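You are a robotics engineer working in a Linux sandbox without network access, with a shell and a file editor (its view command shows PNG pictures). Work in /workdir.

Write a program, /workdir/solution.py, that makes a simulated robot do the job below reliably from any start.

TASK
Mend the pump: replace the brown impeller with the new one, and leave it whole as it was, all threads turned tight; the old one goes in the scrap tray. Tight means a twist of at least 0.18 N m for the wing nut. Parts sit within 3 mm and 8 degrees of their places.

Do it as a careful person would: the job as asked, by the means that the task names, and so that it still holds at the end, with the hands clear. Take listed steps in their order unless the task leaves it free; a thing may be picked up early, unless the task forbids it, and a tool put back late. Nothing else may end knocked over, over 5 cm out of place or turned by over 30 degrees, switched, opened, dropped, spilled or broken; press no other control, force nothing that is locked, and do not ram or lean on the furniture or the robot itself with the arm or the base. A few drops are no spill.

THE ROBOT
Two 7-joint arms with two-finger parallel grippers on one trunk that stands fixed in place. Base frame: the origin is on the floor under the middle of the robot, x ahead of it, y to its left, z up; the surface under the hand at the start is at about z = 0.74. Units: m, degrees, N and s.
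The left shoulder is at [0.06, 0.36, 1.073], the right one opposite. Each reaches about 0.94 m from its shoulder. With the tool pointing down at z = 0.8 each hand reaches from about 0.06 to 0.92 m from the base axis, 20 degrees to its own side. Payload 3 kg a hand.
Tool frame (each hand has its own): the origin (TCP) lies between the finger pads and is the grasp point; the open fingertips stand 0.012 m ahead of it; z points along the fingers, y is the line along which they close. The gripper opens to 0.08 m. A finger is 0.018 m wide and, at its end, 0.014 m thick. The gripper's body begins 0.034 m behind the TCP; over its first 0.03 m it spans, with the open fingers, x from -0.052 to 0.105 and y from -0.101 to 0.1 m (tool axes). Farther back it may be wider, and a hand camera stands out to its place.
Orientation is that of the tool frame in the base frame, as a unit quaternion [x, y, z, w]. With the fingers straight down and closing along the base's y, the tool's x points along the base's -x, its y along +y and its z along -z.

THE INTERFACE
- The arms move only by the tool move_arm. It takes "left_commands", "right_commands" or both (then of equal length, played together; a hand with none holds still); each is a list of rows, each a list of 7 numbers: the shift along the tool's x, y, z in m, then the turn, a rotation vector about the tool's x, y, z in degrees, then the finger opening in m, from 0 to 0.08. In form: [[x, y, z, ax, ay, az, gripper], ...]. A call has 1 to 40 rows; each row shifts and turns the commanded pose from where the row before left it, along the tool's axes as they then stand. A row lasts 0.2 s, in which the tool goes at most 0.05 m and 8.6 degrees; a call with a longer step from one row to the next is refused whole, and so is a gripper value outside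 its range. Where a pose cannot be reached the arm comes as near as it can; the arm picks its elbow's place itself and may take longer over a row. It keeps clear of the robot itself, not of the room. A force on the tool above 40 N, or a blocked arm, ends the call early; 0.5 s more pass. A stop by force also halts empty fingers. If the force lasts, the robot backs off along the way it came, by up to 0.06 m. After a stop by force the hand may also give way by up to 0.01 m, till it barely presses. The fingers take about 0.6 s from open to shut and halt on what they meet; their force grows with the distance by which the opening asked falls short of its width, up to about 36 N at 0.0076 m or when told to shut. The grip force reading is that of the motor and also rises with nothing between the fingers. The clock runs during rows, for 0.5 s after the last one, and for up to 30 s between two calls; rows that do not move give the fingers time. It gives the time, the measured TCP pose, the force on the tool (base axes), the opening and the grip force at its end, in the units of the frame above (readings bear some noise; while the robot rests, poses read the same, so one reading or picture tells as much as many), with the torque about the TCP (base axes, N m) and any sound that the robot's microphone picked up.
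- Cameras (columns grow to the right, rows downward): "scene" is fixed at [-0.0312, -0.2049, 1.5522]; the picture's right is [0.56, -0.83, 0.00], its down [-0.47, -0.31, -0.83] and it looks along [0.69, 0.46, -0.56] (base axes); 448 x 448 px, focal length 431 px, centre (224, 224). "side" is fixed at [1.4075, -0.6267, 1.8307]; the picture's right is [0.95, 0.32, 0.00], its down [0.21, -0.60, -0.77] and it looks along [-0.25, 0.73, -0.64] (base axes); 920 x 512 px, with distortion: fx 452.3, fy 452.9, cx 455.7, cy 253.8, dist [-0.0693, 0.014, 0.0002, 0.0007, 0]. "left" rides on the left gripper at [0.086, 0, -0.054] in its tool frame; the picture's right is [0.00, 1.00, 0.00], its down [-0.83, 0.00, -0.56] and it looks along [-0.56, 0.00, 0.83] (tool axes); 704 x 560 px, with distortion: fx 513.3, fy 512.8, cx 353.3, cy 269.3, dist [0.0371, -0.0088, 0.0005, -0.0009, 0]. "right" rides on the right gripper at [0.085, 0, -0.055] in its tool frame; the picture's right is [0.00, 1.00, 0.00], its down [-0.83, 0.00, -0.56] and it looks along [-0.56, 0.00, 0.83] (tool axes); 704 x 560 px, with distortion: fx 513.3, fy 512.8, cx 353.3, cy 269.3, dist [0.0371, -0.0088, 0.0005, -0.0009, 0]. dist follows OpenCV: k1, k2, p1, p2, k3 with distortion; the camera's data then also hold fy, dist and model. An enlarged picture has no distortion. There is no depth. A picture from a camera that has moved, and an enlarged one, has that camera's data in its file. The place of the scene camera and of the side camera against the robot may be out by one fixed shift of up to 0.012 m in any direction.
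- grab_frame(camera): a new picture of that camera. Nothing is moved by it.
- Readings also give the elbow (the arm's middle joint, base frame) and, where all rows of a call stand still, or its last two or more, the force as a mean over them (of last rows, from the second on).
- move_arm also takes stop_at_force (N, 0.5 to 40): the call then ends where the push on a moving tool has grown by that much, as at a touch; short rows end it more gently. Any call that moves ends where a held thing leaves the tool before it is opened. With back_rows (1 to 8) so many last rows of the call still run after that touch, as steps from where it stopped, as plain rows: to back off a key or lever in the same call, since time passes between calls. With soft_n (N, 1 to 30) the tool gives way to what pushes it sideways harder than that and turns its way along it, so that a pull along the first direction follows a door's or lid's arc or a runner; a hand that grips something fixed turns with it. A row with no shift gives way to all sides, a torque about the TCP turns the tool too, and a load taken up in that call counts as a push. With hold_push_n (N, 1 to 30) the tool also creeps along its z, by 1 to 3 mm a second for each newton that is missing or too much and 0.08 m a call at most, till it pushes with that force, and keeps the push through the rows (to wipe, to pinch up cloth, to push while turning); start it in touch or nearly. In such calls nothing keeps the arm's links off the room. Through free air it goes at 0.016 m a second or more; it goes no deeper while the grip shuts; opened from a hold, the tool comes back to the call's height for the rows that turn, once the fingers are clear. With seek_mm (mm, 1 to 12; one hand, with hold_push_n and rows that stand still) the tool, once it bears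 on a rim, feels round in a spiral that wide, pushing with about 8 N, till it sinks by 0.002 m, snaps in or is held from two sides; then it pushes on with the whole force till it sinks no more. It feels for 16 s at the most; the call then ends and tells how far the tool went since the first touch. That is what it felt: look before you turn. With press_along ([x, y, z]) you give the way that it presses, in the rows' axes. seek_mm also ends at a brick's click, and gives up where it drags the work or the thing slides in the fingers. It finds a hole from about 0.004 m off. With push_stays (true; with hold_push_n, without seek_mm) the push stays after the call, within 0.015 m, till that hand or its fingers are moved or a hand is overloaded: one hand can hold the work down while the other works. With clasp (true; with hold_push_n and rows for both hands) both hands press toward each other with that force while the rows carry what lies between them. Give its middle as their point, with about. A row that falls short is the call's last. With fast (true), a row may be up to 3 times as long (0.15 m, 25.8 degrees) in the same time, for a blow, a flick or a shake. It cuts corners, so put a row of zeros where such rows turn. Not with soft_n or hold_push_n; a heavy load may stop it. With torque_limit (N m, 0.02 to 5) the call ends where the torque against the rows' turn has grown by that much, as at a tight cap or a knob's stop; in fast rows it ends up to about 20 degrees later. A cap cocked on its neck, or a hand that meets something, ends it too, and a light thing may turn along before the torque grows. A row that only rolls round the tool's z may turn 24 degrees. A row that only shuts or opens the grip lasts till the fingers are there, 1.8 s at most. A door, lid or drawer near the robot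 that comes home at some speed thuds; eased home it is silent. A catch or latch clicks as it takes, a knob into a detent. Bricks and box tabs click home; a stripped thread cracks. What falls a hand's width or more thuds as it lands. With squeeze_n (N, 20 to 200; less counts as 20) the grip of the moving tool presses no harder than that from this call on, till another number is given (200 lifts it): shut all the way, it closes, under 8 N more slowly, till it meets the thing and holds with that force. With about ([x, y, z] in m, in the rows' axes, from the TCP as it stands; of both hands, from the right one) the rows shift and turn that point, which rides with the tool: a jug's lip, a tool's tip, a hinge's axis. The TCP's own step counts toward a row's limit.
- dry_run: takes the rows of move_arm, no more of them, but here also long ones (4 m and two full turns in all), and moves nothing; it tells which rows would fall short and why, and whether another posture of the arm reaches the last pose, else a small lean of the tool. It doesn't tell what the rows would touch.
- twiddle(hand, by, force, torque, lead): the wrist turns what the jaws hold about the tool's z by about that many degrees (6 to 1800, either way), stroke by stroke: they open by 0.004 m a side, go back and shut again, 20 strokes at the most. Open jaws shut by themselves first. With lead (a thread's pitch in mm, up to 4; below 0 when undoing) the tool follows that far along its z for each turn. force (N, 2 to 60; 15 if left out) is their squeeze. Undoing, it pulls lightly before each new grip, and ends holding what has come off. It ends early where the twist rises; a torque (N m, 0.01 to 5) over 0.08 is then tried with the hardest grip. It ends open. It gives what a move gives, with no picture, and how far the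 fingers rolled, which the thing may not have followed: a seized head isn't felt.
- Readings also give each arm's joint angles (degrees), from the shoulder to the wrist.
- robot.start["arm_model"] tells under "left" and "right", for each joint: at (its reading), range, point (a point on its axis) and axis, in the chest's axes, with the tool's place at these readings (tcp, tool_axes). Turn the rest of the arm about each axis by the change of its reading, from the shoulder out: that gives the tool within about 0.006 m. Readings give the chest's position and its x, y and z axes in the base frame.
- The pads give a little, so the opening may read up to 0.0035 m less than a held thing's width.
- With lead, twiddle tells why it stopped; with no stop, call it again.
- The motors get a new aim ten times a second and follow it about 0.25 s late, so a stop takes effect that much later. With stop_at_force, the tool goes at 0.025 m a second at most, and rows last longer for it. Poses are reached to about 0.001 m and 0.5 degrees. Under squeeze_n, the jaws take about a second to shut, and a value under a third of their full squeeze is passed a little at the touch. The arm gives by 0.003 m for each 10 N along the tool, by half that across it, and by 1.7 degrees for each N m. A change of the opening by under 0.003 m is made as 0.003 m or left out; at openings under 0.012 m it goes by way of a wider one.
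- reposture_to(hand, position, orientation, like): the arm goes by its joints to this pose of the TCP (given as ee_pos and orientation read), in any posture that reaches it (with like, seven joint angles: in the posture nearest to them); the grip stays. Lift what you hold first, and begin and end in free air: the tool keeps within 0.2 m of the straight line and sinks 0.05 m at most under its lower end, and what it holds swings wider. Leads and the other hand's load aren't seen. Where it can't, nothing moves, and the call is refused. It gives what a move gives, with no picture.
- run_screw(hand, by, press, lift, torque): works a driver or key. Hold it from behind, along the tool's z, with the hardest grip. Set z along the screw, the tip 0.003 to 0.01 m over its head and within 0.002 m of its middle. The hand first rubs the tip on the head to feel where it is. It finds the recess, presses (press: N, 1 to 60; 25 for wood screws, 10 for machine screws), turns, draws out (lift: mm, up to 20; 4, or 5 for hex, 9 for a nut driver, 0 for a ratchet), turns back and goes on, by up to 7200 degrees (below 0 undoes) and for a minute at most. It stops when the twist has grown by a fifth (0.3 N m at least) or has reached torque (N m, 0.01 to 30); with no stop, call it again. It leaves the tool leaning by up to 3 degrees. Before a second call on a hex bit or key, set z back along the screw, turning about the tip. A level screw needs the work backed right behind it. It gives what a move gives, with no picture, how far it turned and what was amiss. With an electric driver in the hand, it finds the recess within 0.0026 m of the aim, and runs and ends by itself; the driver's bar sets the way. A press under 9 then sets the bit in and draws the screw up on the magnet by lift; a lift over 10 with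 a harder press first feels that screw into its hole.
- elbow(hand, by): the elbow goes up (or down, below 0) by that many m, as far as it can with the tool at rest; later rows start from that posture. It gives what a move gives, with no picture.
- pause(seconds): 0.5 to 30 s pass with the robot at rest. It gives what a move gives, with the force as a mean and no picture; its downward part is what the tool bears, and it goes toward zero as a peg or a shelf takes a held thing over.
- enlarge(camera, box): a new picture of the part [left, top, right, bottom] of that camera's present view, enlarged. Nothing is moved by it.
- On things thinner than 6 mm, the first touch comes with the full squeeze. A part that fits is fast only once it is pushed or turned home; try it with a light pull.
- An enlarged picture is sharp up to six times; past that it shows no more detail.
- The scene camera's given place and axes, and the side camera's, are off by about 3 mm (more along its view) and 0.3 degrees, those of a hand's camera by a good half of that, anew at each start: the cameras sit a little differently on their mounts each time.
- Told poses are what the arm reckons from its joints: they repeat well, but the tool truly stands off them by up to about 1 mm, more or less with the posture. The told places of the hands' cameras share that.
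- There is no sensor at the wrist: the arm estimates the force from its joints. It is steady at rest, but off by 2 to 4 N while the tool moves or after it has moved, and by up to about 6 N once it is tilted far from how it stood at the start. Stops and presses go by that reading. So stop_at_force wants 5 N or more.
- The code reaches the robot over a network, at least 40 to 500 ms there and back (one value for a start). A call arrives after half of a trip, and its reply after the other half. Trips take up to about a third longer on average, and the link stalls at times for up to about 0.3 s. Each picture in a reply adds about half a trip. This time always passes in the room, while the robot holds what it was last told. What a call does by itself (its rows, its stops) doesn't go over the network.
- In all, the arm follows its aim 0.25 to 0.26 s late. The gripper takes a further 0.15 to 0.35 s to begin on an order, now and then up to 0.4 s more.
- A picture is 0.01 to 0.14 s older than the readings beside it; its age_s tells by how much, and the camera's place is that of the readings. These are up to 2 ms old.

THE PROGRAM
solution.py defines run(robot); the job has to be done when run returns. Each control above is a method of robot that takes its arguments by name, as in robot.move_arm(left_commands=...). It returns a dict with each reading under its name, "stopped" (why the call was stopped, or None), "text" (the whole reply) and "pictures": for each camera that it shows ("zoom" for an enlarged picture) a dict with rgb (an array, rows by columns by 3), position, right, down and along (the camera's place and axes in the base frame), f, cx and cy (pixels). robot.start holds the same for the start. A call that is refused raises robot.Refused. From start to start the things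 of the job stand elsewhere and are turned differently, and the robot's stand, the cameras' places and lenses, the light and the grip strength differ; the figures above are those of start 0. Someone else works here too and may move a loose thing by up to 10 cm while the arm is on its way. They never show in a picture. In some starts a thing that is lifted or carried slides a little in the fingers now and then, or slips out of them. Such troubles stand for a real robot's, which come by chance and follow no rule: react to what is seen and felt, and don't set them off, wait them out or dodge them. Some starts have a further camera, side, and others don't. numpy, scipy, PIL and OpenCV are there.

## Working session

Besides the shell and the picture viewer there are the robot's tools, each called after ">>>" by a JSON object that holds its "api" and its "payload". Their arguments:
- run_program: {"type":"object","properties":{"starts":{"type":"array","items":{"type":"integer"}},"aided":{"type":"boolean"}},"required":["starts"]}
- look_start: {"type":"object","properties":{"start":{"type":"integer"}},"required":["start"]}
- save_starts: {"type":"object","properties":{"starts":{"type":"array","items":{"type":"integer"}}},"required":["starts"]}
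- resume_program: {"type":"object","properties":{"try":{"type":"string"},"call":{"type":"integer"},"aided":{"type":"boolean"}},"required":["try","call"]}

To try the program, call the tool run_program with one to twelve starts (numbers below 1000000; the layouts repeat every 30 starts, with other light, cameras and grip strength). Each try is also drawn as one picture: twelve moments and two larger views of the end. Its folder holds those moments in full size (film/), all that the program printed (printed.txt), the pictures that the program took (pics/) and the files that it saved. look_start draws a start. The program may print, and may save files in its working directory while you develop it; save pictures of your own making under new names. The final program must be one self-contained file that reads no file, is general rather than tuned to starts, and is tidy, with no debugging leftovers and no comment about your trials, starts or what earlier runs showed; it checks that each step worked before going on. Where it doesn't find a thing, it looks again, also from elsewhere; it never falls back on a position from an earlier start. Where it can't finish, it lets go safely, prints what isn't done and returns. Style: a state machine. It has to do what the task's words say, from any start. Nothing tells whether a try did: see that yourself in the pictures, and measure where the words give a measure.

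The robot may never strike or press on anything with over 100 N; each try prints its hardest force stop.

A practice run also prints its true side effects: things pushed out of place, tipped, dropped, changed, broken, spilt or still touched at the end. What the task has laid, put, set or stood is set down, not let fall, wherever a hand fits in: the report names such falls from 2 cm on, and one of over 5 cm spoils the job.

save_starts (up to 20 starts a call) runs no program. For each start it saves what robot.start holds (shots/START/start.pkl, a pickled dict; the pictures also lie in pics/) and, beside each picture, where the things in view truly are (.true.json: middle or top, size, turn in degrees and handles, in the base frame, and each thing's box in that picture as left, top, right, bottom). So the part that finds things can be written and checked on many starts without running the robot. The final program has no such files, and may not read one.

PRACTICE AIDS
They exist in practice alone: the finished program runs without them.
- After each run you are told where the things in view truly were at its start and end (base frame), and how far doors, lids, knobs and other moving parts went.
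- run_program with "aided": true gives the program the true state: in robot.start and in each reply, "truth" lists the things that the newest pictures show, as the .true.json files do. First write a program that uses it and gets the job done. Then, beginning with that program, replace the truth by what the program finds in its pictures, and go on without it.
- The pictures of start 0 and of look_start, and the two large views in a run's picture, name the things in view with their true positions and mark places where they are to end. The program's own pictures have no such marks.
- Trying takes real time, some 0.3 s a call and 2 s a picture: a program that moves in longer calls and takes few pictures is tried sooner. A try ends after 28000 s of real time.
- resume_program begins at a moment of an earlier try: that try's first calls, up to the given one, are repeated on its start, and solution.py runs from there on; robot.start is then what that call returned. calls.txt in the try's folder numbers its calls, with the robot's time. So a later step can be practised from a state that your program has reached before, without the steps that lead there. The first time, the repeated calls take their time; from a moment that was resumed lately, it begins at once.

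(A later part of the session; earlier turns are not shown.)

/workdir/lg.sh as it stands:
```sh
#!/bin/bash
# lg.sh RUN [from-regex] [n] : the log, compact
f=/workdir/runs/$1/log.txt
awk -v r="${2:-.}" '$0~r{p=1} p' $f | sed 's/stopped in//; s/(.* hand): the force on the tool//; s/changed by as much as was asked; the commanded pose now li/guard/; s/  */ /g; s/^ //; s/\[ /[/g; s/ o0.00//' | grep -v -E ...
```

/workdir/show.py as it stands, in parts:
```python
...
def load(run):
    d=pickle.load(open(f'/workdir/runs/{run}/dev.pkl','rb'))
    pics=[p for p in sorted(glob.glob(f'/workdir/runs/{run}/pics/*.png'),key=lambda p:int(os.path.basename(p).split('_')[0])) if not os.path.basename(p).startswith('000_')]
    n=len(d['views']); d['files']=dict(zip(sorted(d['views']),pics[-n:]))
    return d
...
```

>>> {"api": "run_program", "payload": {"starts": [0,2,4,7,13,15], "aided": true}}

```text
start 0: the program ran to its end; ended at 1060 s after 628 calls; force stops 0; side effects: none; picture: runs/020_start0/film.png
truly, at the start (base frame, m): drain pump motor middle [0.566, 0.159, 0.784], turned -121.0 degrees; impeller middle [0.572, 0.008, 0.762], turned 160.0 degrees; pump housing middle [0.566, 0.159, 0.832], turned -121.0 degrees; wing nut middle [0.609, 0.133, 0.817], turned -121.0 degrees; wing nut middle [0.562, 0.215, 0.817], turned -121.0 degrees; wing nut middle [0.515, 0.137, 0.817], turned -121.0 degrees; scrap tray top [0.612, -0.132, 0.754], turned -91.0 degrees; scrap tray middle [0.612, -0.132, 0.761], turned -91.0 degrees; green parts board middle [0.575, 0.159, 0.745], turned -91.0 degrees; drain pump leaflet middle [0.878, 0.205, 0.873], turned -90.0 degrees
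truly, at the end (base frame, m): drain pump motor middle [0.567, 0.162, 0.784], turned -122.0 degrees; impeller middle [0.564, 0.164, 0.817], turned -123.0 degrees; pump housing middle [0.567, 0.163, 0.832], turned -122.0 degrees; wing nut middle [0.609, 0.136, 0.817], turned 113.0 degrees; wing nut middle [0.564, 0.218, 0.817], turned 53.0 degrees; wing nut middle [0.515, 0.141, 0.818], turned 99.0 degrees; brown impeller middle [0.612, -0.136, 0.766], turned -102.0 degrees; scrap tray top [0.612, -0.132, 0.754], turned -91.0 degrees

start 2: the program ran to its end; ended at 1317 s after 723 calls; force stops 0; side effects: none; picture: runs/020_start2/film.png
truly, at the start (base frame, m): drain pump motor middle [0.803, 0.129, 0.784], turned -87.0 degrees; impeller middle [0.633, 0.01, 0.762], turned 178.0 degrees; pump housing middle [0.802, 0.129, 0.832], turned -87.0 degrees; wing nut middle [0.853, 0.132, 0.817], turned -87.0 degrees; wing nut middle [0.768, 0.173, 0.817], turned -87.0 degrees; wing nut middle [0.772, 0.082, 0.817], turned -87.0 degrees; scrap tray top [0.779, -0.144, 0.754], turned -90.0 degrees; scrap tray middle [0.779, -0.144, 0.761], turned -90.0 degrees; green parts board middle [0.739, 0.146, 0.745], turned -90.0 degrees
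truly, at the end (base frame, m): drain pump motor middle [0.803, 0.129, 0.784], turned -85.0 degrees; impeller middle [0.799, 0.129, 0.823], turned 95.0 degrees; pump housing middle [0.802, 0.129, 0.832], turned -85.0 degrees; wing nut middle [0.853, 0.134, 0.817], turned -98.0 degrees; wing nut middle [0.766, 0.172, 0.817], turned -166.0 degrees; wing nut middle [0.775, 0.081, 0.817], turned -47.0 degrees; brown impeller middle [0.78, -0.143, 0.766], turned -13.0 degrees; scrap tray top [0.779, -0.144, 0.754], turned -90.0 degrees

start 4: the program ran to its end; ended at 1134 s after 648 calls; force stops 0; side effects: none; picture: runs/020_start4/film.png
truly, at the start (base frame, m): drain pump motor middle [0.528, 0.314, 0.784], turned -69.0 degrees; impeller middle [0.429, 0.065, 0.757], turned 49.0 degrees; pump housing middle [0.528, 0.314, 0.832], turned -69.0 degrees; wing nut middle [0.575, 0.332, 0.817], turned -69.0 degrees; wing nut middle [0.481, 0.346, 0.817], turned -69.0 degrees; wing nut middle [0.514, 0.26, 0.817], turned -69.0 degrees; scrap tray top [0.563, -0.032, 0.754], turned 1.0 degrees; scrap tray middle [0.563, -0.032, 0.761], turned 1.0 degrees; green parts board middle [0.588, 0.221, 0.745], turned -88.0 degrees
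truly, at the end (base frame, m): drain pump motor middle [0.525, 0.317, 0.784], turned -70.0 degrees; impeller middle [0.522, 0.315, 0.817], turned 21.0 degrees; pump housing middle [0.525, 0.316, 0.832], turned -69.0 degrees; wing nut middle [0.572, 0.334, 0.817], turned -86.0 degrees; wing nut middle [0.479, 0.348, 0.817], turned 31.0 degrees; wing nut middle [0.511, 0.262, 0.817], turned -36.0 degrees; brown impeller middle [0.56, -0.035, 0.766], turned -82.0 degrees; scrap tray top [0.563, -0.032, 0.754], turned 1.0 degrees

start 7: the program ran to its end; ended at 1167 s after 709 calls; force stops 0; side effects: none; picture: runs/020_start7/film.png
truly, at the start (base frame, m): drain pump motor middle [0.622, 0.191, 0.784], turned -93.0 degrees; impeller middle [0.715, -0.088, 0.762], turned 162.0 degrees; pump housing middle [0.621, 0.191, 0.832], turned -93.0 degrees; wing nut middle [0.672, 0.188, 0.817], turned -93.0 degrees; wing nut middle [0.592, 0.238, 0.817], turned -93.0 degrees; wing nut middle [0.586, 0.147, 0.817], turned -93.0 degrees; scrap tray top [0.736, -0.2, 0.754], turned -88.0 degrees; scrap tray middle [0.736, -0.2, 0.761], turned -88.0 degrees; green parts board middle [0.687, 0.089, 0.745], turned -88.0 degrees
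truly, at the end (base frame, m): drain pump motor middle [0.62, 0.189, 0.784], turned -113.0 degrees; impeller middle [0.617, 0.19, 0.817], turned 156.0 degrees; pump housing middle [0.619, 0.189, 0.832], turned -114.0 degrees; wing nut middle [0.666, 0.169, 0.817], turned -125.0 degrees; wing nut middle [0.609, 0.244, 0.817], turned -10.0 degrees; wing nut middle [0.572, 0.16, 0.817], turned -91.0 degrees; brown impeller middle [0.717, -0.185, 0.766], turned -20.0 degrees; scrap tray top [0.736, -0.2, 0.754], turned -88.0 degrees
put_on_nuts: the left arm was stopped on its way
put_on_nuts: the pump was not where it had been

start 13: the program ran to its end; ended at 1139 s after 669 calls; force stops 0; side effects: none; picture: runs/020_start13/film.png
truly, at the start (base frame, m): drain pump motor middle [0.793, 0.078, 0.784], turned -68.0 degrees; impeller middle [0.752, 0.318, 0.762], turned -20.0 degrees; pump housing middle [0.793, 0.077, 0.832], turned -68.0 degrees; wing nut middle [0.84, 0.096, 0.817], turned -68.0 degrees; wing nut middle [0.746, 0.108, 0.817], turned -68.0 degrees; wing nut middle [0.78, 0.023, 0.817], turned -68.0 degrees; scrap tray top [0.779, -0.091, 0.754], turned -91.0 degrees; green parts board middle [0.743, 0.2, 0.745], turned -91.0 degrees; scrap tray middle [0.779, -0.091, 0.761], turned -91.0 degrees
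truly, at the end (base frame, m): drain pump motor middle [0.793, 0.078, 0.784], turned -66.0 degrees; impeller middle [0.79, 0.076, 0.817], turned -66.0 degrees; pump housing middle [0.792, 0.077, 0.832], turned -66.0 degrees; wing nut middle [0.839, 0.098, 0.818], turned -179.0 degrees; wing nut middle [0.745, 0.106, 0.817], turned 40.0 degrees; wing nut middle [0.782, 0.023, 0.817], turned -179.0 degrees; brown impeller middle [0.781, -0.088, 0.766], turned 15.0 degrees; scrap tray top [0.779, -0.09, 0.754], turned -91.0 degrees

start 15: the program ran to its end; ended at 1836 s after 931 calls; force stops 1, the hardest at 40 N; side effects: none; picture: runs/020_start15/film.png
truly, at the start (base frame, m): drain pump motor middle [0.751, -0.089, 0.784], turned -94.0 degrees; impeller middle [0.533, -0.093, 0.759], turned 0.0 degrees; pump housing middle [0.75, -0.089, 0.832], turned -94.0 degrees; wing nut middle [0.8, -0.093, 0.817], turned -94.0 degrees; wing nut middle [0.721, -0.041, 0.817], turned -94.0 degrees; wing nut middle [0.715, -0.133, 0.817], turned -94.0 degrees; scrap tray top [0.735, -0.254, 0.754], turned -90.0 degrees; green parts board middle [0.697, 0.037, 0.745], turned -90.0 degrees; scrap tray middle [0.735, -0.254, 0.761], turned -90.0 degrees; drain pump leaflet middle [0.972, 0.022, 0.873], turned -89.0 degrees
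truly, at the end (base frame, m): drain pump motor middle [0.751, -0.089, 0.784], turned -99.0 degrees; impeller middle [0.748, -0.088, 0.822], turned -9.0 degrees; pump housing middle [0.75, -0.089, 0.832], turned -98.0 degrees; wing nut middle [0.8, -0.097, 0.817], turned 65.0 degrees; wing nut middle [0.726, -0.039, 0.818], turned 103.0 degrees; wing nut middle [0.712, -0.129, 0.817], turned -49.0 degrees; brown impeller middle [0.735, -0.252, 0.766], turned -111.0 degrees; scrap tray top [0.735, -0.253, 0.754], turned -90.0 degrees
scrap_old_impeller: the brown impeller is not in the tray
fit_housing: the housing slipped out of the fingers
put_on_nuts: the wing nut 3 does not find its place
put_on_nuts: the wing nut 3 does not find its place
```

```bash
cd /workdir && ./lg.sh 020_start0 "===== pull_old" 200 "wings|pump \(|settle|spot"
```

```text
463 #267 ===== pull_old_impeller
466 #269 two hands [-4.5000e+01 0.0000e+00 -7.5546e+01 1.0800e-01 3.2000e-02]
474 #274 grasp brown impeller 0.0148 [-1.2 1.8 1.8]
487 #278 hold [-5.4 -3.4 24.7] [1.4 -2.4 0. ] [0.1 0. 0.1] [-1.2 1.8 1.8]
488 #280 pull [-0.2 0. 0.1] [4.7 2.4 -5.7] 0.0148 [-5.8, -3.5, 25.0] [0.6105, 0.1319, 0.8168]
489 #281 pull [-0.8 -0.1 1.4] [3.3 0.9 -10.8] 0.0148 [-5.4, -3.6, 25.2] [0.6107, 0.1318, 0.8167]
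490 #282 pull [-0.5 -0.1 4.2] [0.4 0.8 -12.6] 0.0148 [-5.0, -3.6, 24.8] [0.6108, 0.1317, 0.8167]
492 #283 pull [-0.7 -0.1 8.6] [4.1 2.9 -10.1] 0.0148 [-5.8, -5.0, 25.2] [0.6106, 0.1319, 0.8168]
493 #284 pull [-0.6 -0.3 15.2] [-0.4 2. 0.6] 0.0148 [-5.4, -4.9, 24.8] [0.6105, 0.1319, 0.8168]
494 #285 pull [-1. -0.2 18.2] [-0.6 1.6 0.5] 0.0148 [-5.3, -4.8, 24.7] [0.6105, 0.1319, 0.8168]
495 #286 pull [-1. 0.1 21.1] [-2.4 1.6 -1.3] 0.0148 [-5.2, -4.6, 24.9] [0.6105, 0.1319, 0.8168]
500 #290 ===== scrap_old_impeller
505 #291 short right [0.0024 -0.0003 0.0117 0.002 0.002 0.002 ] (360.0 -467.9 1080.0) y0.0 t0.0
509 #294 refit scrap tray (615.2 -134.6 745.5) y89.3 t0.4 s0.80 o0.32 n44 v69
513 #296 set down brown impeller short -0.3 [-1.2 1.7 0. ] (611.5 -135.2 754.0) y-101.8 t0.0
515 #297 ===== fit_new_impeller
518 #299 refit new impeller (570.2 7.3 749.9) y64.8 t0.1 s0.37 o0.66 n66 v70
520 #301 refit new impeller (571.9 8.0 749.9) y70.1 t0.2 s0.89 o0.85 n326 v71
520 #301 refit new impeller (572.0 7.8 749.7) y70.1 t0.2 s0.92 o0.86 n168 v71
528 #307 grasp new impeller 0.0148 [-0.1 0.3 -2.2]
530 #309 load new impeller (0.8 0.1 -26.7) y134.9 t0.5 s0.87 n91 v72
530 #309 grip moved [0.78 0.11 -0.09] [0.5 -0.4 0.1]
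535 #314 load new impeller (0.8 0.1 -26.8) y134.9 t0.4 s0.88 n92 v75
535 #314 grip moved [-0.02 -0. -0.07] [-0.1 0.2 0. ]
542 #319 probe new impeller 0 0 short 0.6 [-1.1 0.2 2.7] [-0.1 -0.1]
546 #321 push 1.5 4.2 [-2.1 3.6 12. ]
547 #322 push -0.2 4.5 [-4.6 2.2 12.8]
548 #323 push -0.2 6.5 [-4.2 3.4 17.6]
552 #327 refit new impeller (562.9 161.5 804.0) y149.5 t0.2 s0.95 o-0.00 n173 v77
552 #327 new seated None
552 #327 ===== fit_housing
554 #329 refit housing (640.9 300.0 749.9) y-80.9 t0.0 s0.79 o0.92 n265 v78
556 #331 refit housing (640.9 300.1 750.0) y-80.9 t0.0 s0.75 o0.92 n492 v79
556 #331 refit housing (641.1 300.1 750.0) y-80.8 t0.0 s0.79 o0.92 n249 v79
564 #337 grasp housing 0.0294 [-0.7 1.7 0.2]
566 #339 load housing (0.6 0.1 -54.0) y-89.9 t0.1 s0.80 n234 v80
566 #339 grip moved [0.24 0.14 -0.36] [0. 0. -0.1]
571 #343 load housing (0.5 0.1 -54.0) y-90.0 t0.2 s0.86 n252 v82
571 #343 grip moved [-0.01 -0.01 0.01] [0. 0. -0.]
578 #348 probe housing 0 0 short 0.1 [0.1 2.8 -1.1] [-0.1 0.4]
580 #349 housing short 0.00031216525525223915 [0.4 2.2 0.5]
582 #351 housing seated (-0.2 -0.3 0.0) y-0.2 t0.0
582 #351 ===== put_on_nuts
586 #353 refit wing nut 1 (481.7 -9.2 749.7) y34.1 t0.4 s0.84 o0.87 n136 v84
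588 #355 refit wing nut 1 (481.5 -9.2 750.2) y34.1 t0.3 s0.85 o0.87 n269 v85
588 #355 refit wing nut 1 (481.7 -9.1 749.8) y34.2 t0.2 s0.92 o0.89 n141 v85
593 #359 grasp wing nut 1 0.0027 [0.1 1.5 0.9]
595 #361 load wing nut 1 (0.5 0.1 -24.6) y-0.2 t0.8 s0.93 n71 v86
595 #361 grip moved [0.25 0.11 -0.44] [0.2 -0.5 -0.2]
600 #365 stud (609.8 134.4 750.0) y-120.3 t0.2 s0.80 n26 v88
600 #365 stud moved [-0.19 -0.63 -0.06]
600 #365 load wing nut 1 (0.2 0.0 -24.2) y0.2 t1.1 s0.92 n69 v88
600 #365 grip moved [-0.31 -0.07 0.4 ] [-0.6 -0.4 0.4]
607 #370 probe wing nut 1 0 0 short 0.0 [-1.3 1.3 0.7] [-0. 0.7]
609 #371 nut down 1.1 [-0.2 1.2 2. ]
617 #372 nut started -266.55499733472504 5.2 [-2.3 3.2 2.3] -0.13
621 #376 nut (609.9 135.0 812.3) y-27.8 t0.0 s0.94 o0.28 n156 v90
621 #376 nut on stud (0.1 0.0 5.4) y92.3 t0.2
720 #429 stop left row 14 (left hand): the torque grew by the amount asked; the commanded pose is now the measured one [-1.5 0.8 -0.4] (610.4 133.3 83
720 #429 stroke -178.98832331507532 -77 0.14
722 #430 twist rest 0.14 -55.54 -55.54
723 #431 twist 0.17 -56.87 -56.74
724 #432 twist 0.16 -58.15 -57.94
726 #433 twist 0.1 -59.33 -59.14
727 #434 twist 0.1 -60.41 -60.34
728 #435 twist 0.17 -61.75 -61.54
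730 #436 twist 0.12 -62.93 -62.74
731 #437 twist 0.08 -64.01 -63.94
733 #438 twist 0.01 -65.25 -65.14
734 #439 twist open -0.01 -65.25 diff 0.02
735 #440 ===== put_on_nuts
740 #442 refit wing nut 2 (531.4 350.1 749.7) y43.3 t0.2 s0.82 o0.81 n126 v102
741 #444 refit wing nut 2 (530.8 350.0 750.9) y43.2 t0.3 s0.73 o0.85 n225 v103
741 #444 refit wing nut 2 (531.4 350.7 750.0) y43.6 t0.4 s0.91 o0.87 n139 v103
749 #450 grasp wing nut 2 0.0024 [-0.1 1.7 0. ]
751 #452 load wing nut 2 (1.3 -0.1 -25.9) y-0.2 t0.9 s0.91 n68 v104
751 #452 grip moved [0.46 -0.14 -0.92] [-0.4 0.7 -0. ]
756 #456 stud (562.6 215.1 749.8) y-120.6 t0.3 s0.77 n25 v106
756 #456 stud moved [0.08 -0.39 0.01]
756 #456 load wing nut 2 (1.4 -0.2 -26.1) y-0.3 t1.0 s0.92 n68 v106
756 #456 grip moved [0.14 -0.04 -0.18] [-0.2 0.1 -0.1]
763 #461 probe wing nut 2 0 0 short 0.6 [-0.8 0.7 2.3] [0.1 0.1]
765 #462 nut down 1.0 [-1.5 1.7 4.4]
771 #463 nut started -202.97647004856853 5.4 [-6. 1.4 2.9] 0.08
776 #467 nut (562.6 215.2 812.3) y-21.6 t0.4 s0.93 o0.20 n146 v108
776 #467 nut on stud (0.1 0.0 5.6) y98.9 t0.6
883 #523 stop left row 26 (left hand): the torque grew by the amount asked; the commanded pose is now the measured one [-2.7 1.8 0.6] (562.1 215.4 831
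883 #523 stroke -178.29539329597944 -143 0.21
884 #524 twist rest 0.19 -115.58 -115.48
886 #525 twist 0.17 -116.66 -116.68
887 #526 twist 0.15 -117.9 -117.88
888 #527 twist 0.11 -118.92 -119.08
890 #528 twist 0.07 -120.16 -120.28
891 #529 twist -0.06 -121.43 -121.48
893 #530 twist -0.04 -122.77 -122.68
894 #531 twist -0.01 -123.69 -123.88
895 #532 twist -0.06 -125.08 -125.08
897 #533 twist open -0.07 -125.08 diff 0.01
898 #534 ===== put_on_nuts
902 #536 refit wing nut 3 (651.9 -10.1 749.7) y12.8 t0.2 s0.84 o0.82 n127 v120
904 #538 refit wing nut 3 (651.8 -9.9 749.7) y12.9 t0.3 s0.85 o0.86 n260 v121
904 #538 refit wing nut 3 (651.6 -9.9 749.9) y13.0 t0.2 s0.93 o0.86 n143 v121
912 #544 grasp wing nut 3 0.0024 [-0.2 -0.9 0.6]
914 #546 load wing nut 3 (-0.8 -0.2 -25.4) y-0.5 t0.7 s0.92 n78 v122
914 #546 grip moved [-0.48 -0.17 -0. ] [-0.6 0.7 -0.4]
920 #550 stud (516.0 137.1 749.9) y-120.8 t0.2 s0.72 n23 v124
920 #550 stud moved [-0.27 -0.41 0.02]
920 #550 load wing nut 3 (-0.9 -0.1 -25.3) y0.2 t0.6 s0.90 n76 v124
920 #550 grip moved [-0.07 0.06 0.05] [0.3 0.1 0.7]
927 #555 probe wing nut 3 0 0 short 0.4 [-1.8 0.6 1.5] [-0.1 0. ]
928 #556 nut down 1.1 [-1.6 1.3 3.5]
934 #557 nut started -147.02657140872168 5.4 [-2.4 3.8 2.8] 0.04
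938 #561 nut (515.7 137.9 813.1) y-31.2 t0.3 s0.95 o0.23 n150 v126
938 #561 nut on stud (0.1 -0.0 6.0) y89.9 t0.4
1039 #615 stop left row 16 (left hand): the torque grew by the amount asked; the commanded pose is now the measured one [0.3 0.1 1.1] (515.9 139.3 832
1039 #615 stroke -177.44347085727458 -89 -0.01
1040 #616 twist rest -0.01 -71.86 -72.02
1042 #617 twist -0.02 -72.91 -73.22
1043 #618 twist -0.04 -73.9 -74.42
1044 #619 twist 0.04 -75.21 -75.62
1046 #620 twist 0.08 -76.51 -76.82
1047 #621 twist 0.06 -77.5 -78.02
1048 #622 twist 0.09 -78.8 -79.22
1050 #623 twist 0.05 -80.1 -80.42
1051 #624 twist 0.03 -81.08 -81.62
1053 #625 twist open 0.04 -81.08 diff -0.01
1054 #626 ===== put_on_nuts
1054 #626 ===== put_pump_back
1054 #626 ===== inspect
1058 #627 short left [0.0022 0.0014 0.0005 -0.002 0.002 -0.004 ] (360.0 468.1 1080.0) y0.0 t0.0
```

View /workdir/runs/020_start0/film.png

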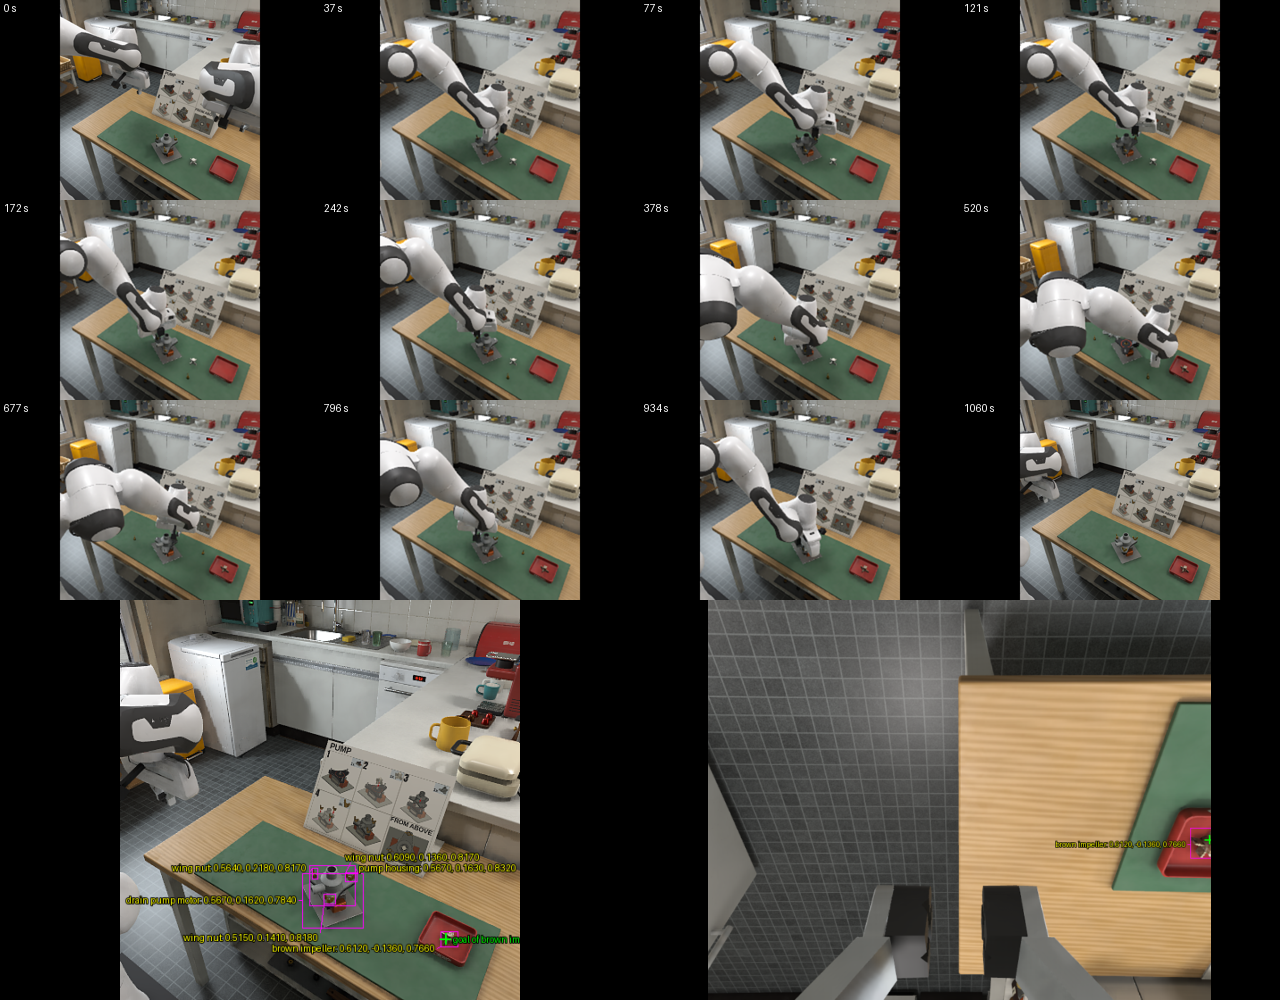

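```bash
cd /workdir && for s in 2 4 7 13 15; do echo "--- $s"; grep -E "twist|stroke" runs/020_start$s/log.txt | awk '{ if ($3=="stroke") printf "\n%s %s stroke %d %s %s :", $1,$2,$4,$5,$6; else if ($4=="rest") printf " [%s]", $5; else if ($4=="open") printf " open %s", $5; else printf " %s(%.1f)", $4, $5-$6 }'; echo; done
```

```text
--- 2

930 #509 stroke -179 -126 -0.1 : [-0.12] 0.02(0.5) 0.31(0.6) open 0.02
1088 #594 stroke -171 -171 0.04 :
1102 #603 stroke -180 -13 -0.03 : [0.0] 0.16(0.6) 0.37(1.0) 0.33(0.9) 0.41(1.1) open -0.06
1272 #697 stroke -179 -63 -0.01 : [0.0] 0.19(0.5) 0.17(0.8) 0.31(0.8) 0.16(0.7) 0.32(0.9) 0.35(0.8) 0.42(1.0) open 0.03
--- 4

782 #446 stroke -178 -117 0.05 : [0.15] 0.28(0.8) 0.32(0.6) 0.47(0.8) 0.38(0.8) 0.45(0.8) 0.41(0.9) 0.32(1.0) 0.35(0.9) open 0.13
943 #539 stroke -178 -2 0.08 : [0.07] 0.31(0.3) 0.41(0.6) 0.39(0.7) 0.41(0.9) 0.34(0.8) 0.35(0.9) 0.39(0.9) 0.32(0.9) open 0.01
1114 #636 stroke -179 -61 0.05 : [0.06] 0.31(0.6) 0.35(0.6) 0.37(0.8) 0.43(0.6) 0.41(0.8) 0.42(0.6) 0.44(0.9) 0.42(1.0) open 0.12
--- 7

810 #482 stroke -181 -133 -0.03 : [0.03] 0.32(0.5) 0.44(0.5) open 0.23
966 #580 stroke -163 -3 0.07 : [0.08] 0.28(0.4) 0.58(0.7) open 0.3
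1138 #690 stroke -69 -2 -0.14 : [-0.07] 0.15(0.6) 0.4(1.1) open 0.17
--- 13

777 #459 stroke -180 -16 0.06 : [0.05] 0.0(0.3) 0.18(0.1) 0.14(0.3) 0.04(0.2) 0.01(0.1) 0.04(0.3) 0.16(0.3) -0.05(0.1) open -0.06
933 #548 stroke -173 -156 -0.1 : [-0.06] 0.15(0.6) 0.11(0.7) 0.27(0.6) 0.42(0.6) open 0.05
1083 #633 stroke -174 -175 0.26 :
1096 #642 stroke -179 -8 0.12 : [0.1] 0.14(0.0) 0.13(-0.0) -0.12(-0.1) -0.04(0.1) 0.14(0.0) -0.13(-0.2) 0.05(0.0) 0.13(0.1) open 0.1
--- 15

1046 #510 stroke -180 -181 0.09 :
1065 #519 stroke -180 -85 -0.08 : [-0.01] 0.13(0.5) 0.39(0.5) 0.38(0.6) 0.42(0.8) open 0.13
1241 #603 stroke -179 -46 0.1 : [0.08] 0.1(0.2) 0.17(0.2) 0.21(0.1) 0.18(0.0) 0.14(0.2) 0.11(0.1) 0.02(0.0) 0.11(0.3) open 0.09
1772 #898 stroke -176 -177 -0.05 :
1788 #907 stroke -179 -14 0.06 : [0.08] 0.25(0.1) 0.12(0.2) 0.17(0.0) 0.16(0.3) 0.22(0.2) 0.17(0.1) 0.25(0.1) 0.1(0.2) open -0.04
```

```bash
cd /workdir && for s in 2 4 7 13 15; do echo "--- $s"; grep -E " hold | pull |push|seated|probe new|probe hous|housing short|refit new.* 8[01][0-9]\.|grasp brown" runs/020_start$s/log.txt | grep -v "nut pull" | sed 's/  */ /g; s/\[ /[/g' | cut -c1-130; done
```

```text
--- 2
 523 #282 set down housing short 0.0 [1.2 0.1 3.6] (710.0 330.0 750.0) y-77.3 t0.0
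 537 #290 grasp brown impeller 0.0148 [3.6 -0.3 0.5]
 549 #294 hold [-6.2 -4.1 26.3] [-0.2 -1.2 0.1] [0.4 0.1 -0.1] [3.6 -0.3 0.5]
 550 #296 pull [0. 0. 0.] [7.2 -0.3 -5.9] 0.0148 [-6.6, -4.1, 26.6] [0.7263, 0.096, 0.8171]
 552 #297 pull [0. 0. 0.] [9.5 -0.6 -11.7] 0.0148 [-7.2, -4.4, 26.9] [0.7263, 0.096, 0.8171]
 553 #298 pull [-1. 0.8 0.5] [8.1 -0.6 -15.1] 0.0148 [-6.1, -3.3, 26.2] [0.7266, 0.0964, 0.8171]
 554 #299 pull [-1. 0.8 1.8] [7.1 1.9 -16.5] 0.0148 [-6.2, -3.5, 26.3] [0.7266, 0.0964, 0.8171]
 556 #300 pull [-1.1 0.4 5.3] [7. 1.5 -21.7] 0.0148 [-6.2, -3.6, 26.4] [0.7267, 0.0963, 0.8172]
 558 #301 pull [-0.2 -0.2 17.6] [1.2 -0.6 -1. ] 0.0148 [-3.6, -1.6, 24.8] [0.7263, 0.0966, 0.8168]
 559 #302 pull [0.2 -0.2 20.5] [1.4 -1.1 -2.2] 0.0148 [-4.0, -1.8, 25.1] [0.7263, 0.0966, 0.8168]
 666 #354 grasp brown impeller 0.0148 [-0.5 -0.2 1.2]
 713 #383 probe new impeller 0 0 short 1.6 [0.1 -1.2 3.3] [0.5 0.4]
 725 #393 probe new impeller 0 0 short 1.1 [1.6 -2.1 4.1] [-0.1 0.3]
 729 #395 push 6.5 10.4 [-3.1 0.3 17.5]
 733 #399 refit new impeller (750.8 146.0 803.2) y-85.8 t0.1 s0.40 o-0.00 n73 v103
 733 #399 new seated None
 762 #419 probe housing 0 0 short 0.1 [0.2 -1. 0.3] [-0.5 0.1]
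 764 #420 housing short 0.0006328629365839333 [0.8 -1.4 1.7]
 766 #422 housing seated (-0.1 -0.7 0.0) y-0.1 t0.0
--- 4
 488 #270 set down housing short -0.1 [-0.8 -0.9 1.6] (620.0 150.0 750.0) y-65.8 t0.0
 505 #280 grasp brown impeller 0.0151 [-0.8 -1.1 2. ]
 517 #284 hold [-8.7 -5.3 26.3] [-0.4 -2. 0.2] [0.5 -0.1 -0.2] [-0.8 -1.1 2. ]
 518 #286 pull [-0.3 0.1 0. ] [1.5 0.6 -5.5] 0.0151 [-8.9, -5.4, 26.6] [0.5134, 0.2585, 0.8169]
 519 #287 pull [-0.5 0. 0.2] [4.3 1.6 -14.5] 0.0151 [-9.3, -5.7, 26.9] [0.5134, 0.2585, 0.8169]
 521 #288 pull [-0.7 0.2 2.3] [3.7 3.1 -17.8] 0.0151 [-9.0, -5.6, 27.0] [0.5133, 0.2586, 0.8169]
 522 #289 pull [-1. -0.1 4.8] [1.9 1.2 -18.6] 0.0151 [-9.1, -5.4, 26.8] [0.5133, 0.2587, 0.8169]
 523 #290 pull [0. 0.8 20.6] [-2.3 -1.3 -2. ] 0.0151 [-7.9, -4.6, 26.0] [0.5133, 0.2587, 0.8169]
 524 #291 pull [0.2 0.1 21.1] [-2.1 -0.8 -0.6] 0.0151 [-8.2, -4.3, 25.8] [0.5133, 0.2587, 0.8169]
 526 #292 pull [-0.2 0.6 23.5] [-2.2 -1.1 -1.8] 0.0151 [-8.1, -4.3, 26.0] [0.5134, 0.2587, 0.8169]
 577 #325 probe new impeller 0 0 short -0.1 [-2.1 0.3 1.4] [0.6 0.1]
 581 #327 push 1.3 4.7 [-3.9 -2.1 8.6]
 582 #328 push -0.2 5.2 [-2.4 -2.3 11. ]
 583 #329 push -0.2 7.2 [-7.1 -1.3 19. ]
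 588 #333 refit new impeller (523.0 314.2 804.2) y-157.9 t0.3 s0.94 o-0.00 n174 v78
 588 #333 new seated None
 618 #355 probe housing 0 0 short -0.3 [-1.6 -0.9 -0.5] [-0.2 0. ]
 620 #356 housing short 0.000310134897680725 [-1.1 0.5 0.8]
 623 #358 housing seated (0.1 -0.3 0.0) y-0.0 t0.0
--- 7
 464 #264 set down housing short -0.4 [-1.3 0.9 -0.4] (660.0 360.0 750.0) y-104.9 t0.0
 479 #273 grasp brown impeller 0.0149 [-0.5 1.1 1.7]
 489 #277 hold [-6.3 -2.3 26.2] [0.6 -1.5 0.2] [0.5 -0.1 0. ] [-0.5 1.1 1.7]
 491 #279 pull [-0.1 0. 0. ] [2.6 1.3 -5.3] 0.0149 [-6.8, -2.6, 26.5] [0.586, 0.1432, 0.8172]
 492 #280 pull [-0.3 0.1 0.1] [4.6 1.3 -11.8] 0.0149 [-7.2, -2.7, 26.9] [0.586, 0.1432, 0.8172]
 493 #281 pull [-1.8 1.2 0.7] [1.2 3.3 -18.1] 0.0149 [-7.3, -2.6, 26.9] [0.5859, 0.1436, 0.8174]
 494 #282 pull [-2.5 0.9 2.5] [0.5 2.6 -19.4] 0.0149 [-8.4, -3.8, 27.7] [0.5858, 0.1433, 0.8176]
 495 #283 pull [-2.3 0.8 5.5] [0.3 3. -18.9] 0.0149 [-8.0, -3.4, 27.5] [0.5858, 0.1434, 0.8175]
 497 #284 pull [-0.4 -0.2 17.1] [-3.5 0.8 1.2] 0.0149 [-4.6, -1.0, 25.4] [0.5859, 0.1442, 0.8173]
 498 #285 pull [-1. -0.4 20.6] [-5.3 0. 0.6] 0.0149 [-5.0, -1.2, 25.7] [0.5859, 0.1442, 0.8173]
 617 #355 probe new impeller 0 0 short 1.1 [-3.2 2.5 1.6] [0. -0.3]
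 620 #357 push 2.3 5.9 [-4.3 1.1 11.8]
 621 #358 push -0.3 5.3 [-3. 0.7 12.8]
 623 #359 push -0.6 7.0 [-4.6 1.3 17.4]
 626 #363 refit new impeller (613.6 191.0 804.2) y89.5 t0.2 s0.93 o0.00 n169 v87
 626 #363 new seated None
 651 #384 probe housing 0 0 short -0.3 [-1.4 0.7 -0.3] [0.4 -0.6]
 653 #385 housing short -1.0281239827270028e-06 [-1.3 1.2 0.3]
 656 #387 housing seated (0.3 -0.3 0.0) y0.1 t0.0
--- 13
 495 #280 set down housing short -0.3 [0.3 0.3 1.2] (690.0 480.0 750.0) y-64.4 t0.0
 512 #290 grasp brown impeller 0.015 [-0.5 0.1 -1. ]
 523 #294 hold [-7.4 -0.6 25.6] [0.4 -2.1 -0. ] [0.4 -0.1 0.2] [-0.5 0.1 -1. ]
 525 #296 pull [-0.2 0. 0. ] [5. -0.5 -7. ] 0.015 [-8.1, -0.7, 25.8] [0.7411, 0.0369, 0.8168]
 526 #297 pull [-0.2 0. 0. ] [7.5 -1.1 -12.9] 0.015 [-8.7, -0.9, 26.1] [0.7411, 0.0369, 0.8168]
 527 #298 pull [-1.2 0.2 0.7] [5.9 -0.1 -16.7] 0.015 [-7.4, -0.5, 26.0] [0.7414, 0.037, 0.8168]
 528 #299 pull [-2. 0.6 1.6] [4.4 0. -19.3] 0.015 [-7.1, -0.2, 26.0] [0.7414, 0.0371, 0.8168]
 530 #300 pull [-1.9 0.6 5.3] [2.1 1. -19.3] 0.015 [-7.0, -0.3, 26.0] [0.7414, 0.0371, 0.8168]
 531 #301 pull [-0.2 -0.1 17.8] [0.3 -0.3 -0.8] 0.015 [-5.4, 0.4, 24.9] [0.7414, 0.0371, 0.8168]
 533 #302 pull [-0.3 -0.3 20.6] [0.4 -0.4 -1.3] 0.015 [-5.3, 0.3, 25.2] [0.7414, 0.0371, 0.8168]
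 585 #336 probe new impeller 0 0 short 0.9 [0. 1.7 3. ] [-0.3 -0.3]
 589 #338 push 1.3 4.2 [0.3 1.9 9. ]
 590 #339 push 0.4 5.3 [-0.4 2.5 10.8]
 591 #340 push 0.4 7.3 [-1.4 3. 13.2]
 595 #344 refit new impeller (748.1 93.2 804.2) y24.2 t0.5 s0.93 o0.00 n170 v83
 595 #344 new seated None
 624 #365 probe housing 0 0 short 0.1 [0.8 0.8 0.7] [-0.5 -0.1]
 626 #366 housing short 0.000563887613312164 [1.1 0.2 1.2]
 628 #368 housing seated (-0.0 -0.7 0.0) y-0.0 t0.0
--- 15
 600 #276 set down housing short -0.2 [-1.3 1. 0.2] (630.0 60.0 750.0) y-98.4 t0.0
 620 #286 grasp brown impeller 0.015 [-0.1 -1.4 0.7]
 632 #290 hold [-9.5 3.1 26.4] [0.2 2.3 -0.1] [-0.3 -0.1 -0. ] [-0.1 -1.4 0.7]
 634 #292 pull [-0.1 0. 0. ] [4.8 -0.9 -4.7] 0.015 [-10.1, 3.3, 26.7] [0.7137, -0.0398, 0.8171]
 636 #293 pull [-0.2 0. 0.1] [6.9 -0.5 -10. ] 0.015 [-10.7, 3.4, 27.1] [0.7137, -0.0398, 0.8171]
 638 #294 pull [-0.8 0. 0.2] [7.2 -0.6 -13.2] 0.015 [-10.9, 3.5, 27.1] [0.7137, -0.0398, 0.8171]
 639 #295 pull [-1.5 -0.6 0.4] [5.8 -1.9 -18.2] 0.015 [-10.9, 3.2, 27.2] [0.7136, -0.04, 0.8171]
 641 #296 pull [-2.5 -1. 2.8] [2.6 -2.2 -21.5] 0.015 [-13.2, 4.5, 27.2] [0.7137, -0.0401, 0.8171]
 642 #297 pull [-2.4 -0.8 6. ] [2.7 -2.1 -22.2] 0.015 [-13.0, 4.3, 27.3] [0.7137, -0.0401, 0.8171]
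 644 #298 pull [-0.3 -0.3 19.6] [0.5 -0.3 0.4] 0.015 [-9.2, 2.9, 25.5] [0.7138, -0.0403, 0.8171]
 731 #346 grasp brown impeller 0.015 [-1.3 0.1 2.4]
 782 #375 probe new impeller 0 0 short 0.5 [-1.5 -0.4 3.8] [0.2 -0.1]
 786 #377 push 5.0 8.1 [-7.9 -2.8 15.6]
 788 #378 push 5.0 10.1 [-9.6 -3.3 18.7]
 792 #382 refit new impeller (737.1 -90.9 809.8) y-95.0 t2.3 s0.79 o0.00 n144 v100
 792 #382 new seated None
 851 #416 probe housing 0 0 short 1.6 [-1.2 -3.6 4.2] [0.3 -0.2]
 865 #425 probe housing 0 0 short -0.1 [-1.1 -0.5 0.4] [-0.6 -0.9]
 867 #426 housing short 0.00010297379995238831 [-1. 1.1 0.9]
 870 #428 housing seated (-0.1 0.1 0.0) y0.6 t0.0
```

```bash
cd /workdir && grep -n -B14 -A22 "stopped on its way" runs/020_start7/log.txt | sed 's/  */ /g; s/\[ /[/g' | cut -c1-190; python3 -c "
import json;d=json.load(open('shots/0/pics/000_scene.true.json'));print(json.dumps(d)[:700])"; grep -h loosen runs/020_*/log.txt | awk '{printf "%s ",$4}'
```

```text
311- 904 #542 wings s0.82 n132 off [-0.4 -0.1] yaw -0.2 dz 0.02 lift 4.1 err [-0.5 1. -0.2]
312- 911 #546 pump (612.2 188.0 749.8) y-90.8 t0.1 s0.76 o0.00 n254 v127
313- 911 #546 wings s0.84 n142 off [0.2 0. ] yaw -1.5 dz -0.05 lift 3.6 err [0.1 0.6 0.2]
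314- 918 #550 pump (612.2 188.0 749.8) y-90.9 t0.1 s0.76 o0.00 n254 v128
315- 918 #550 wings s0.83 n134 off [-0. 0.1] yaw -0.4 dz 0.01 lift 3.0 err [-0.1 1. 0.4]
316- 925 #554 pump (612.0 188.1 749.8) y-90.8 t0.1 s0.75 o0.00 n250 v129
317- 925 #554 wings s0.83 n132 off [-0.1 -0. ] yaw -0.8 dz -0.03 lift 2.6 err [0. 0.4 0.3]
318- 933 #558 pump (612.1 188.0 749.7) y-90.9 t0.1 s0.76 o0.00 n251 v130
319- 933 #558 wings s0.83 n141 off [0.2 0. ] yaw -0.8 dz -0.12 lift 2.0 err [-0. 0.3 0.3]
320- 940 #562 pump (611.9 188.0 749.8) y-90.9 t0.1 s0.75 o0.00 n243 v131
321- 940 #562 wings s0.80 n136 off [-0.2 -0.1] yaw -1.1 dz 0.01 lift 1.4 err [0.2 0.5 -0.1]
322- 947 #566 pump (611.9 188.1 749.7) y-90.9 t0.1 s0.75 o0.00 n245 v132
323- 947 #566 wings s0.80 n129 off [-0.1 0. ] yaw -1.2 dz 0.08 lift 0.9 err [-0.1 0.6 0.3]
324- 952 #569 stop left stopped in row 1 (left hand): the held thing left the tool; the commanded pose is now the measured one [-1.1 -0.1 0.2] (583.6 234.9 842.6) y-170.5 t0.2
325: 952 #569 PRINT put_on_nuts: the left arm was stopped on its way
326- 954 #570 ===== put_on_nuts
327- 957 #572 pump (611.3 188.3 749.9) y-91.0 t0.1 s0.74 o0.00 n375 v133
328- 957 #573 nut (583.7 235.1 807.1) y15.2 t0.5 s0.91 o0.20 n145 v134
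329- 957 #573 nut on stud (0.1 0.1 0.3) y106.2 t0.5
330- 959 #575 pump (611.4 188.7 749.8) y-90.9 t0.1 s0.76 o0.00 n242 v135
331- 959 #575 wings s0.81 n129 off [-0.1 0.1] yaw -0.0 dz -0.12 lift 0.3 err [-0.4 0. 0.7]
332- 962 #577 settle [0.3 0.1 -0. ] [-0.3 0.2 -0. ]
333- 966 #580 stop left stopped in row 2 (left hand): the torque grew by the amount asked; the commanded pose is now the measured one [-1.1 2.1 1.4] (583.2 235.5 832.0) y12.6 t0.3
334- 966 #580 stroke -163.54060482495788 -3 0.07
335- 967 #581 twist rest 0.08 12.74 12.63
336- 968 #582 twist 0.28 11.82 11.43
337- 970 #583 twist 0.58 10.91 10.23
338- 971 #584 twist open 0.3 10.44 diff 0.28
339- 972 #585 ===== put_on_nuts
340- 976 #587 refit wing nut 3 (579.2 -1.6 749.8) y10.1 t0.1 s0.87 o0.85 n133 v136
341- 977 #589 refit wing nut 3 (579.0 -1.4 750.1) y10.3 t0.3 s0.83 o0.87 n256 v137
342- 977 #589 refit wing nut 3 (579.3 -1.3 749.9) y10.2 t0.3 s0.91 o0.87 n141 v137
343- 980 #591 settle [0. -0.1 -0.1] [-0. 0.2 -0.3]
344- 983 #593 grasp wing nut 3 0.0025 [-2.6 0.1 0.6]
345- 984 #595 load wing nut 3 (-0.0 -0.5 -24.1) y0.2 t0.3 s0.94 o0.00 n72 v138
346- 984 #595 grip moved [0.03 -0.53 0.64] [-0.2 -0.5 0.5]
347- 988 #597 pump (611.3 188.5 749.5) y-91.0 t0.1 s0.76 o0.00 n387 v139
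{"time_s": 0.0, "things": [{"name": "drain pump motor", "centre": [0.566, 0.159, 0.784], "size": [0.15, 0.118, 0.069], "yaw": -121.0, "tilt": 0, "foot_top_z": [0.75, 0.819], "box": [204, 307, 274, 368]}, {"name": "impeller", "centre": [0.572, 0.008, 0.762], "size": [0.042, 0.042, 0.025], "yaw": 160.0, "tilt": 0, "foot_top_z": [0.75, 0.775], "box": [291, 354, 306, 371]}, {"name": "pump housing", "centre": [0.566, 0.159, 0.832], "size": [0.112, 0.121, 0.061], "yaw": -121.0, "tilt": 0, "foot_top_z": [0.802, 0.863], "box": [213, 298, 264, 344]}, {"name": "wing nut", "centre": [0.609, 0.133, 0.817], "size": [0.029, 0.014, 0.021], "yaw": -121.0, "tilt": 0, "foot_top_z": [0.807, 0.828], "box": [255
0.02 -0.18 0.04 0.03 -0.07 -0.05 0.11 0.14 0.17 -0.03 -0.03 -0.06 -0.02 0.15 -0.01 0.24 0.07 0.14 
```

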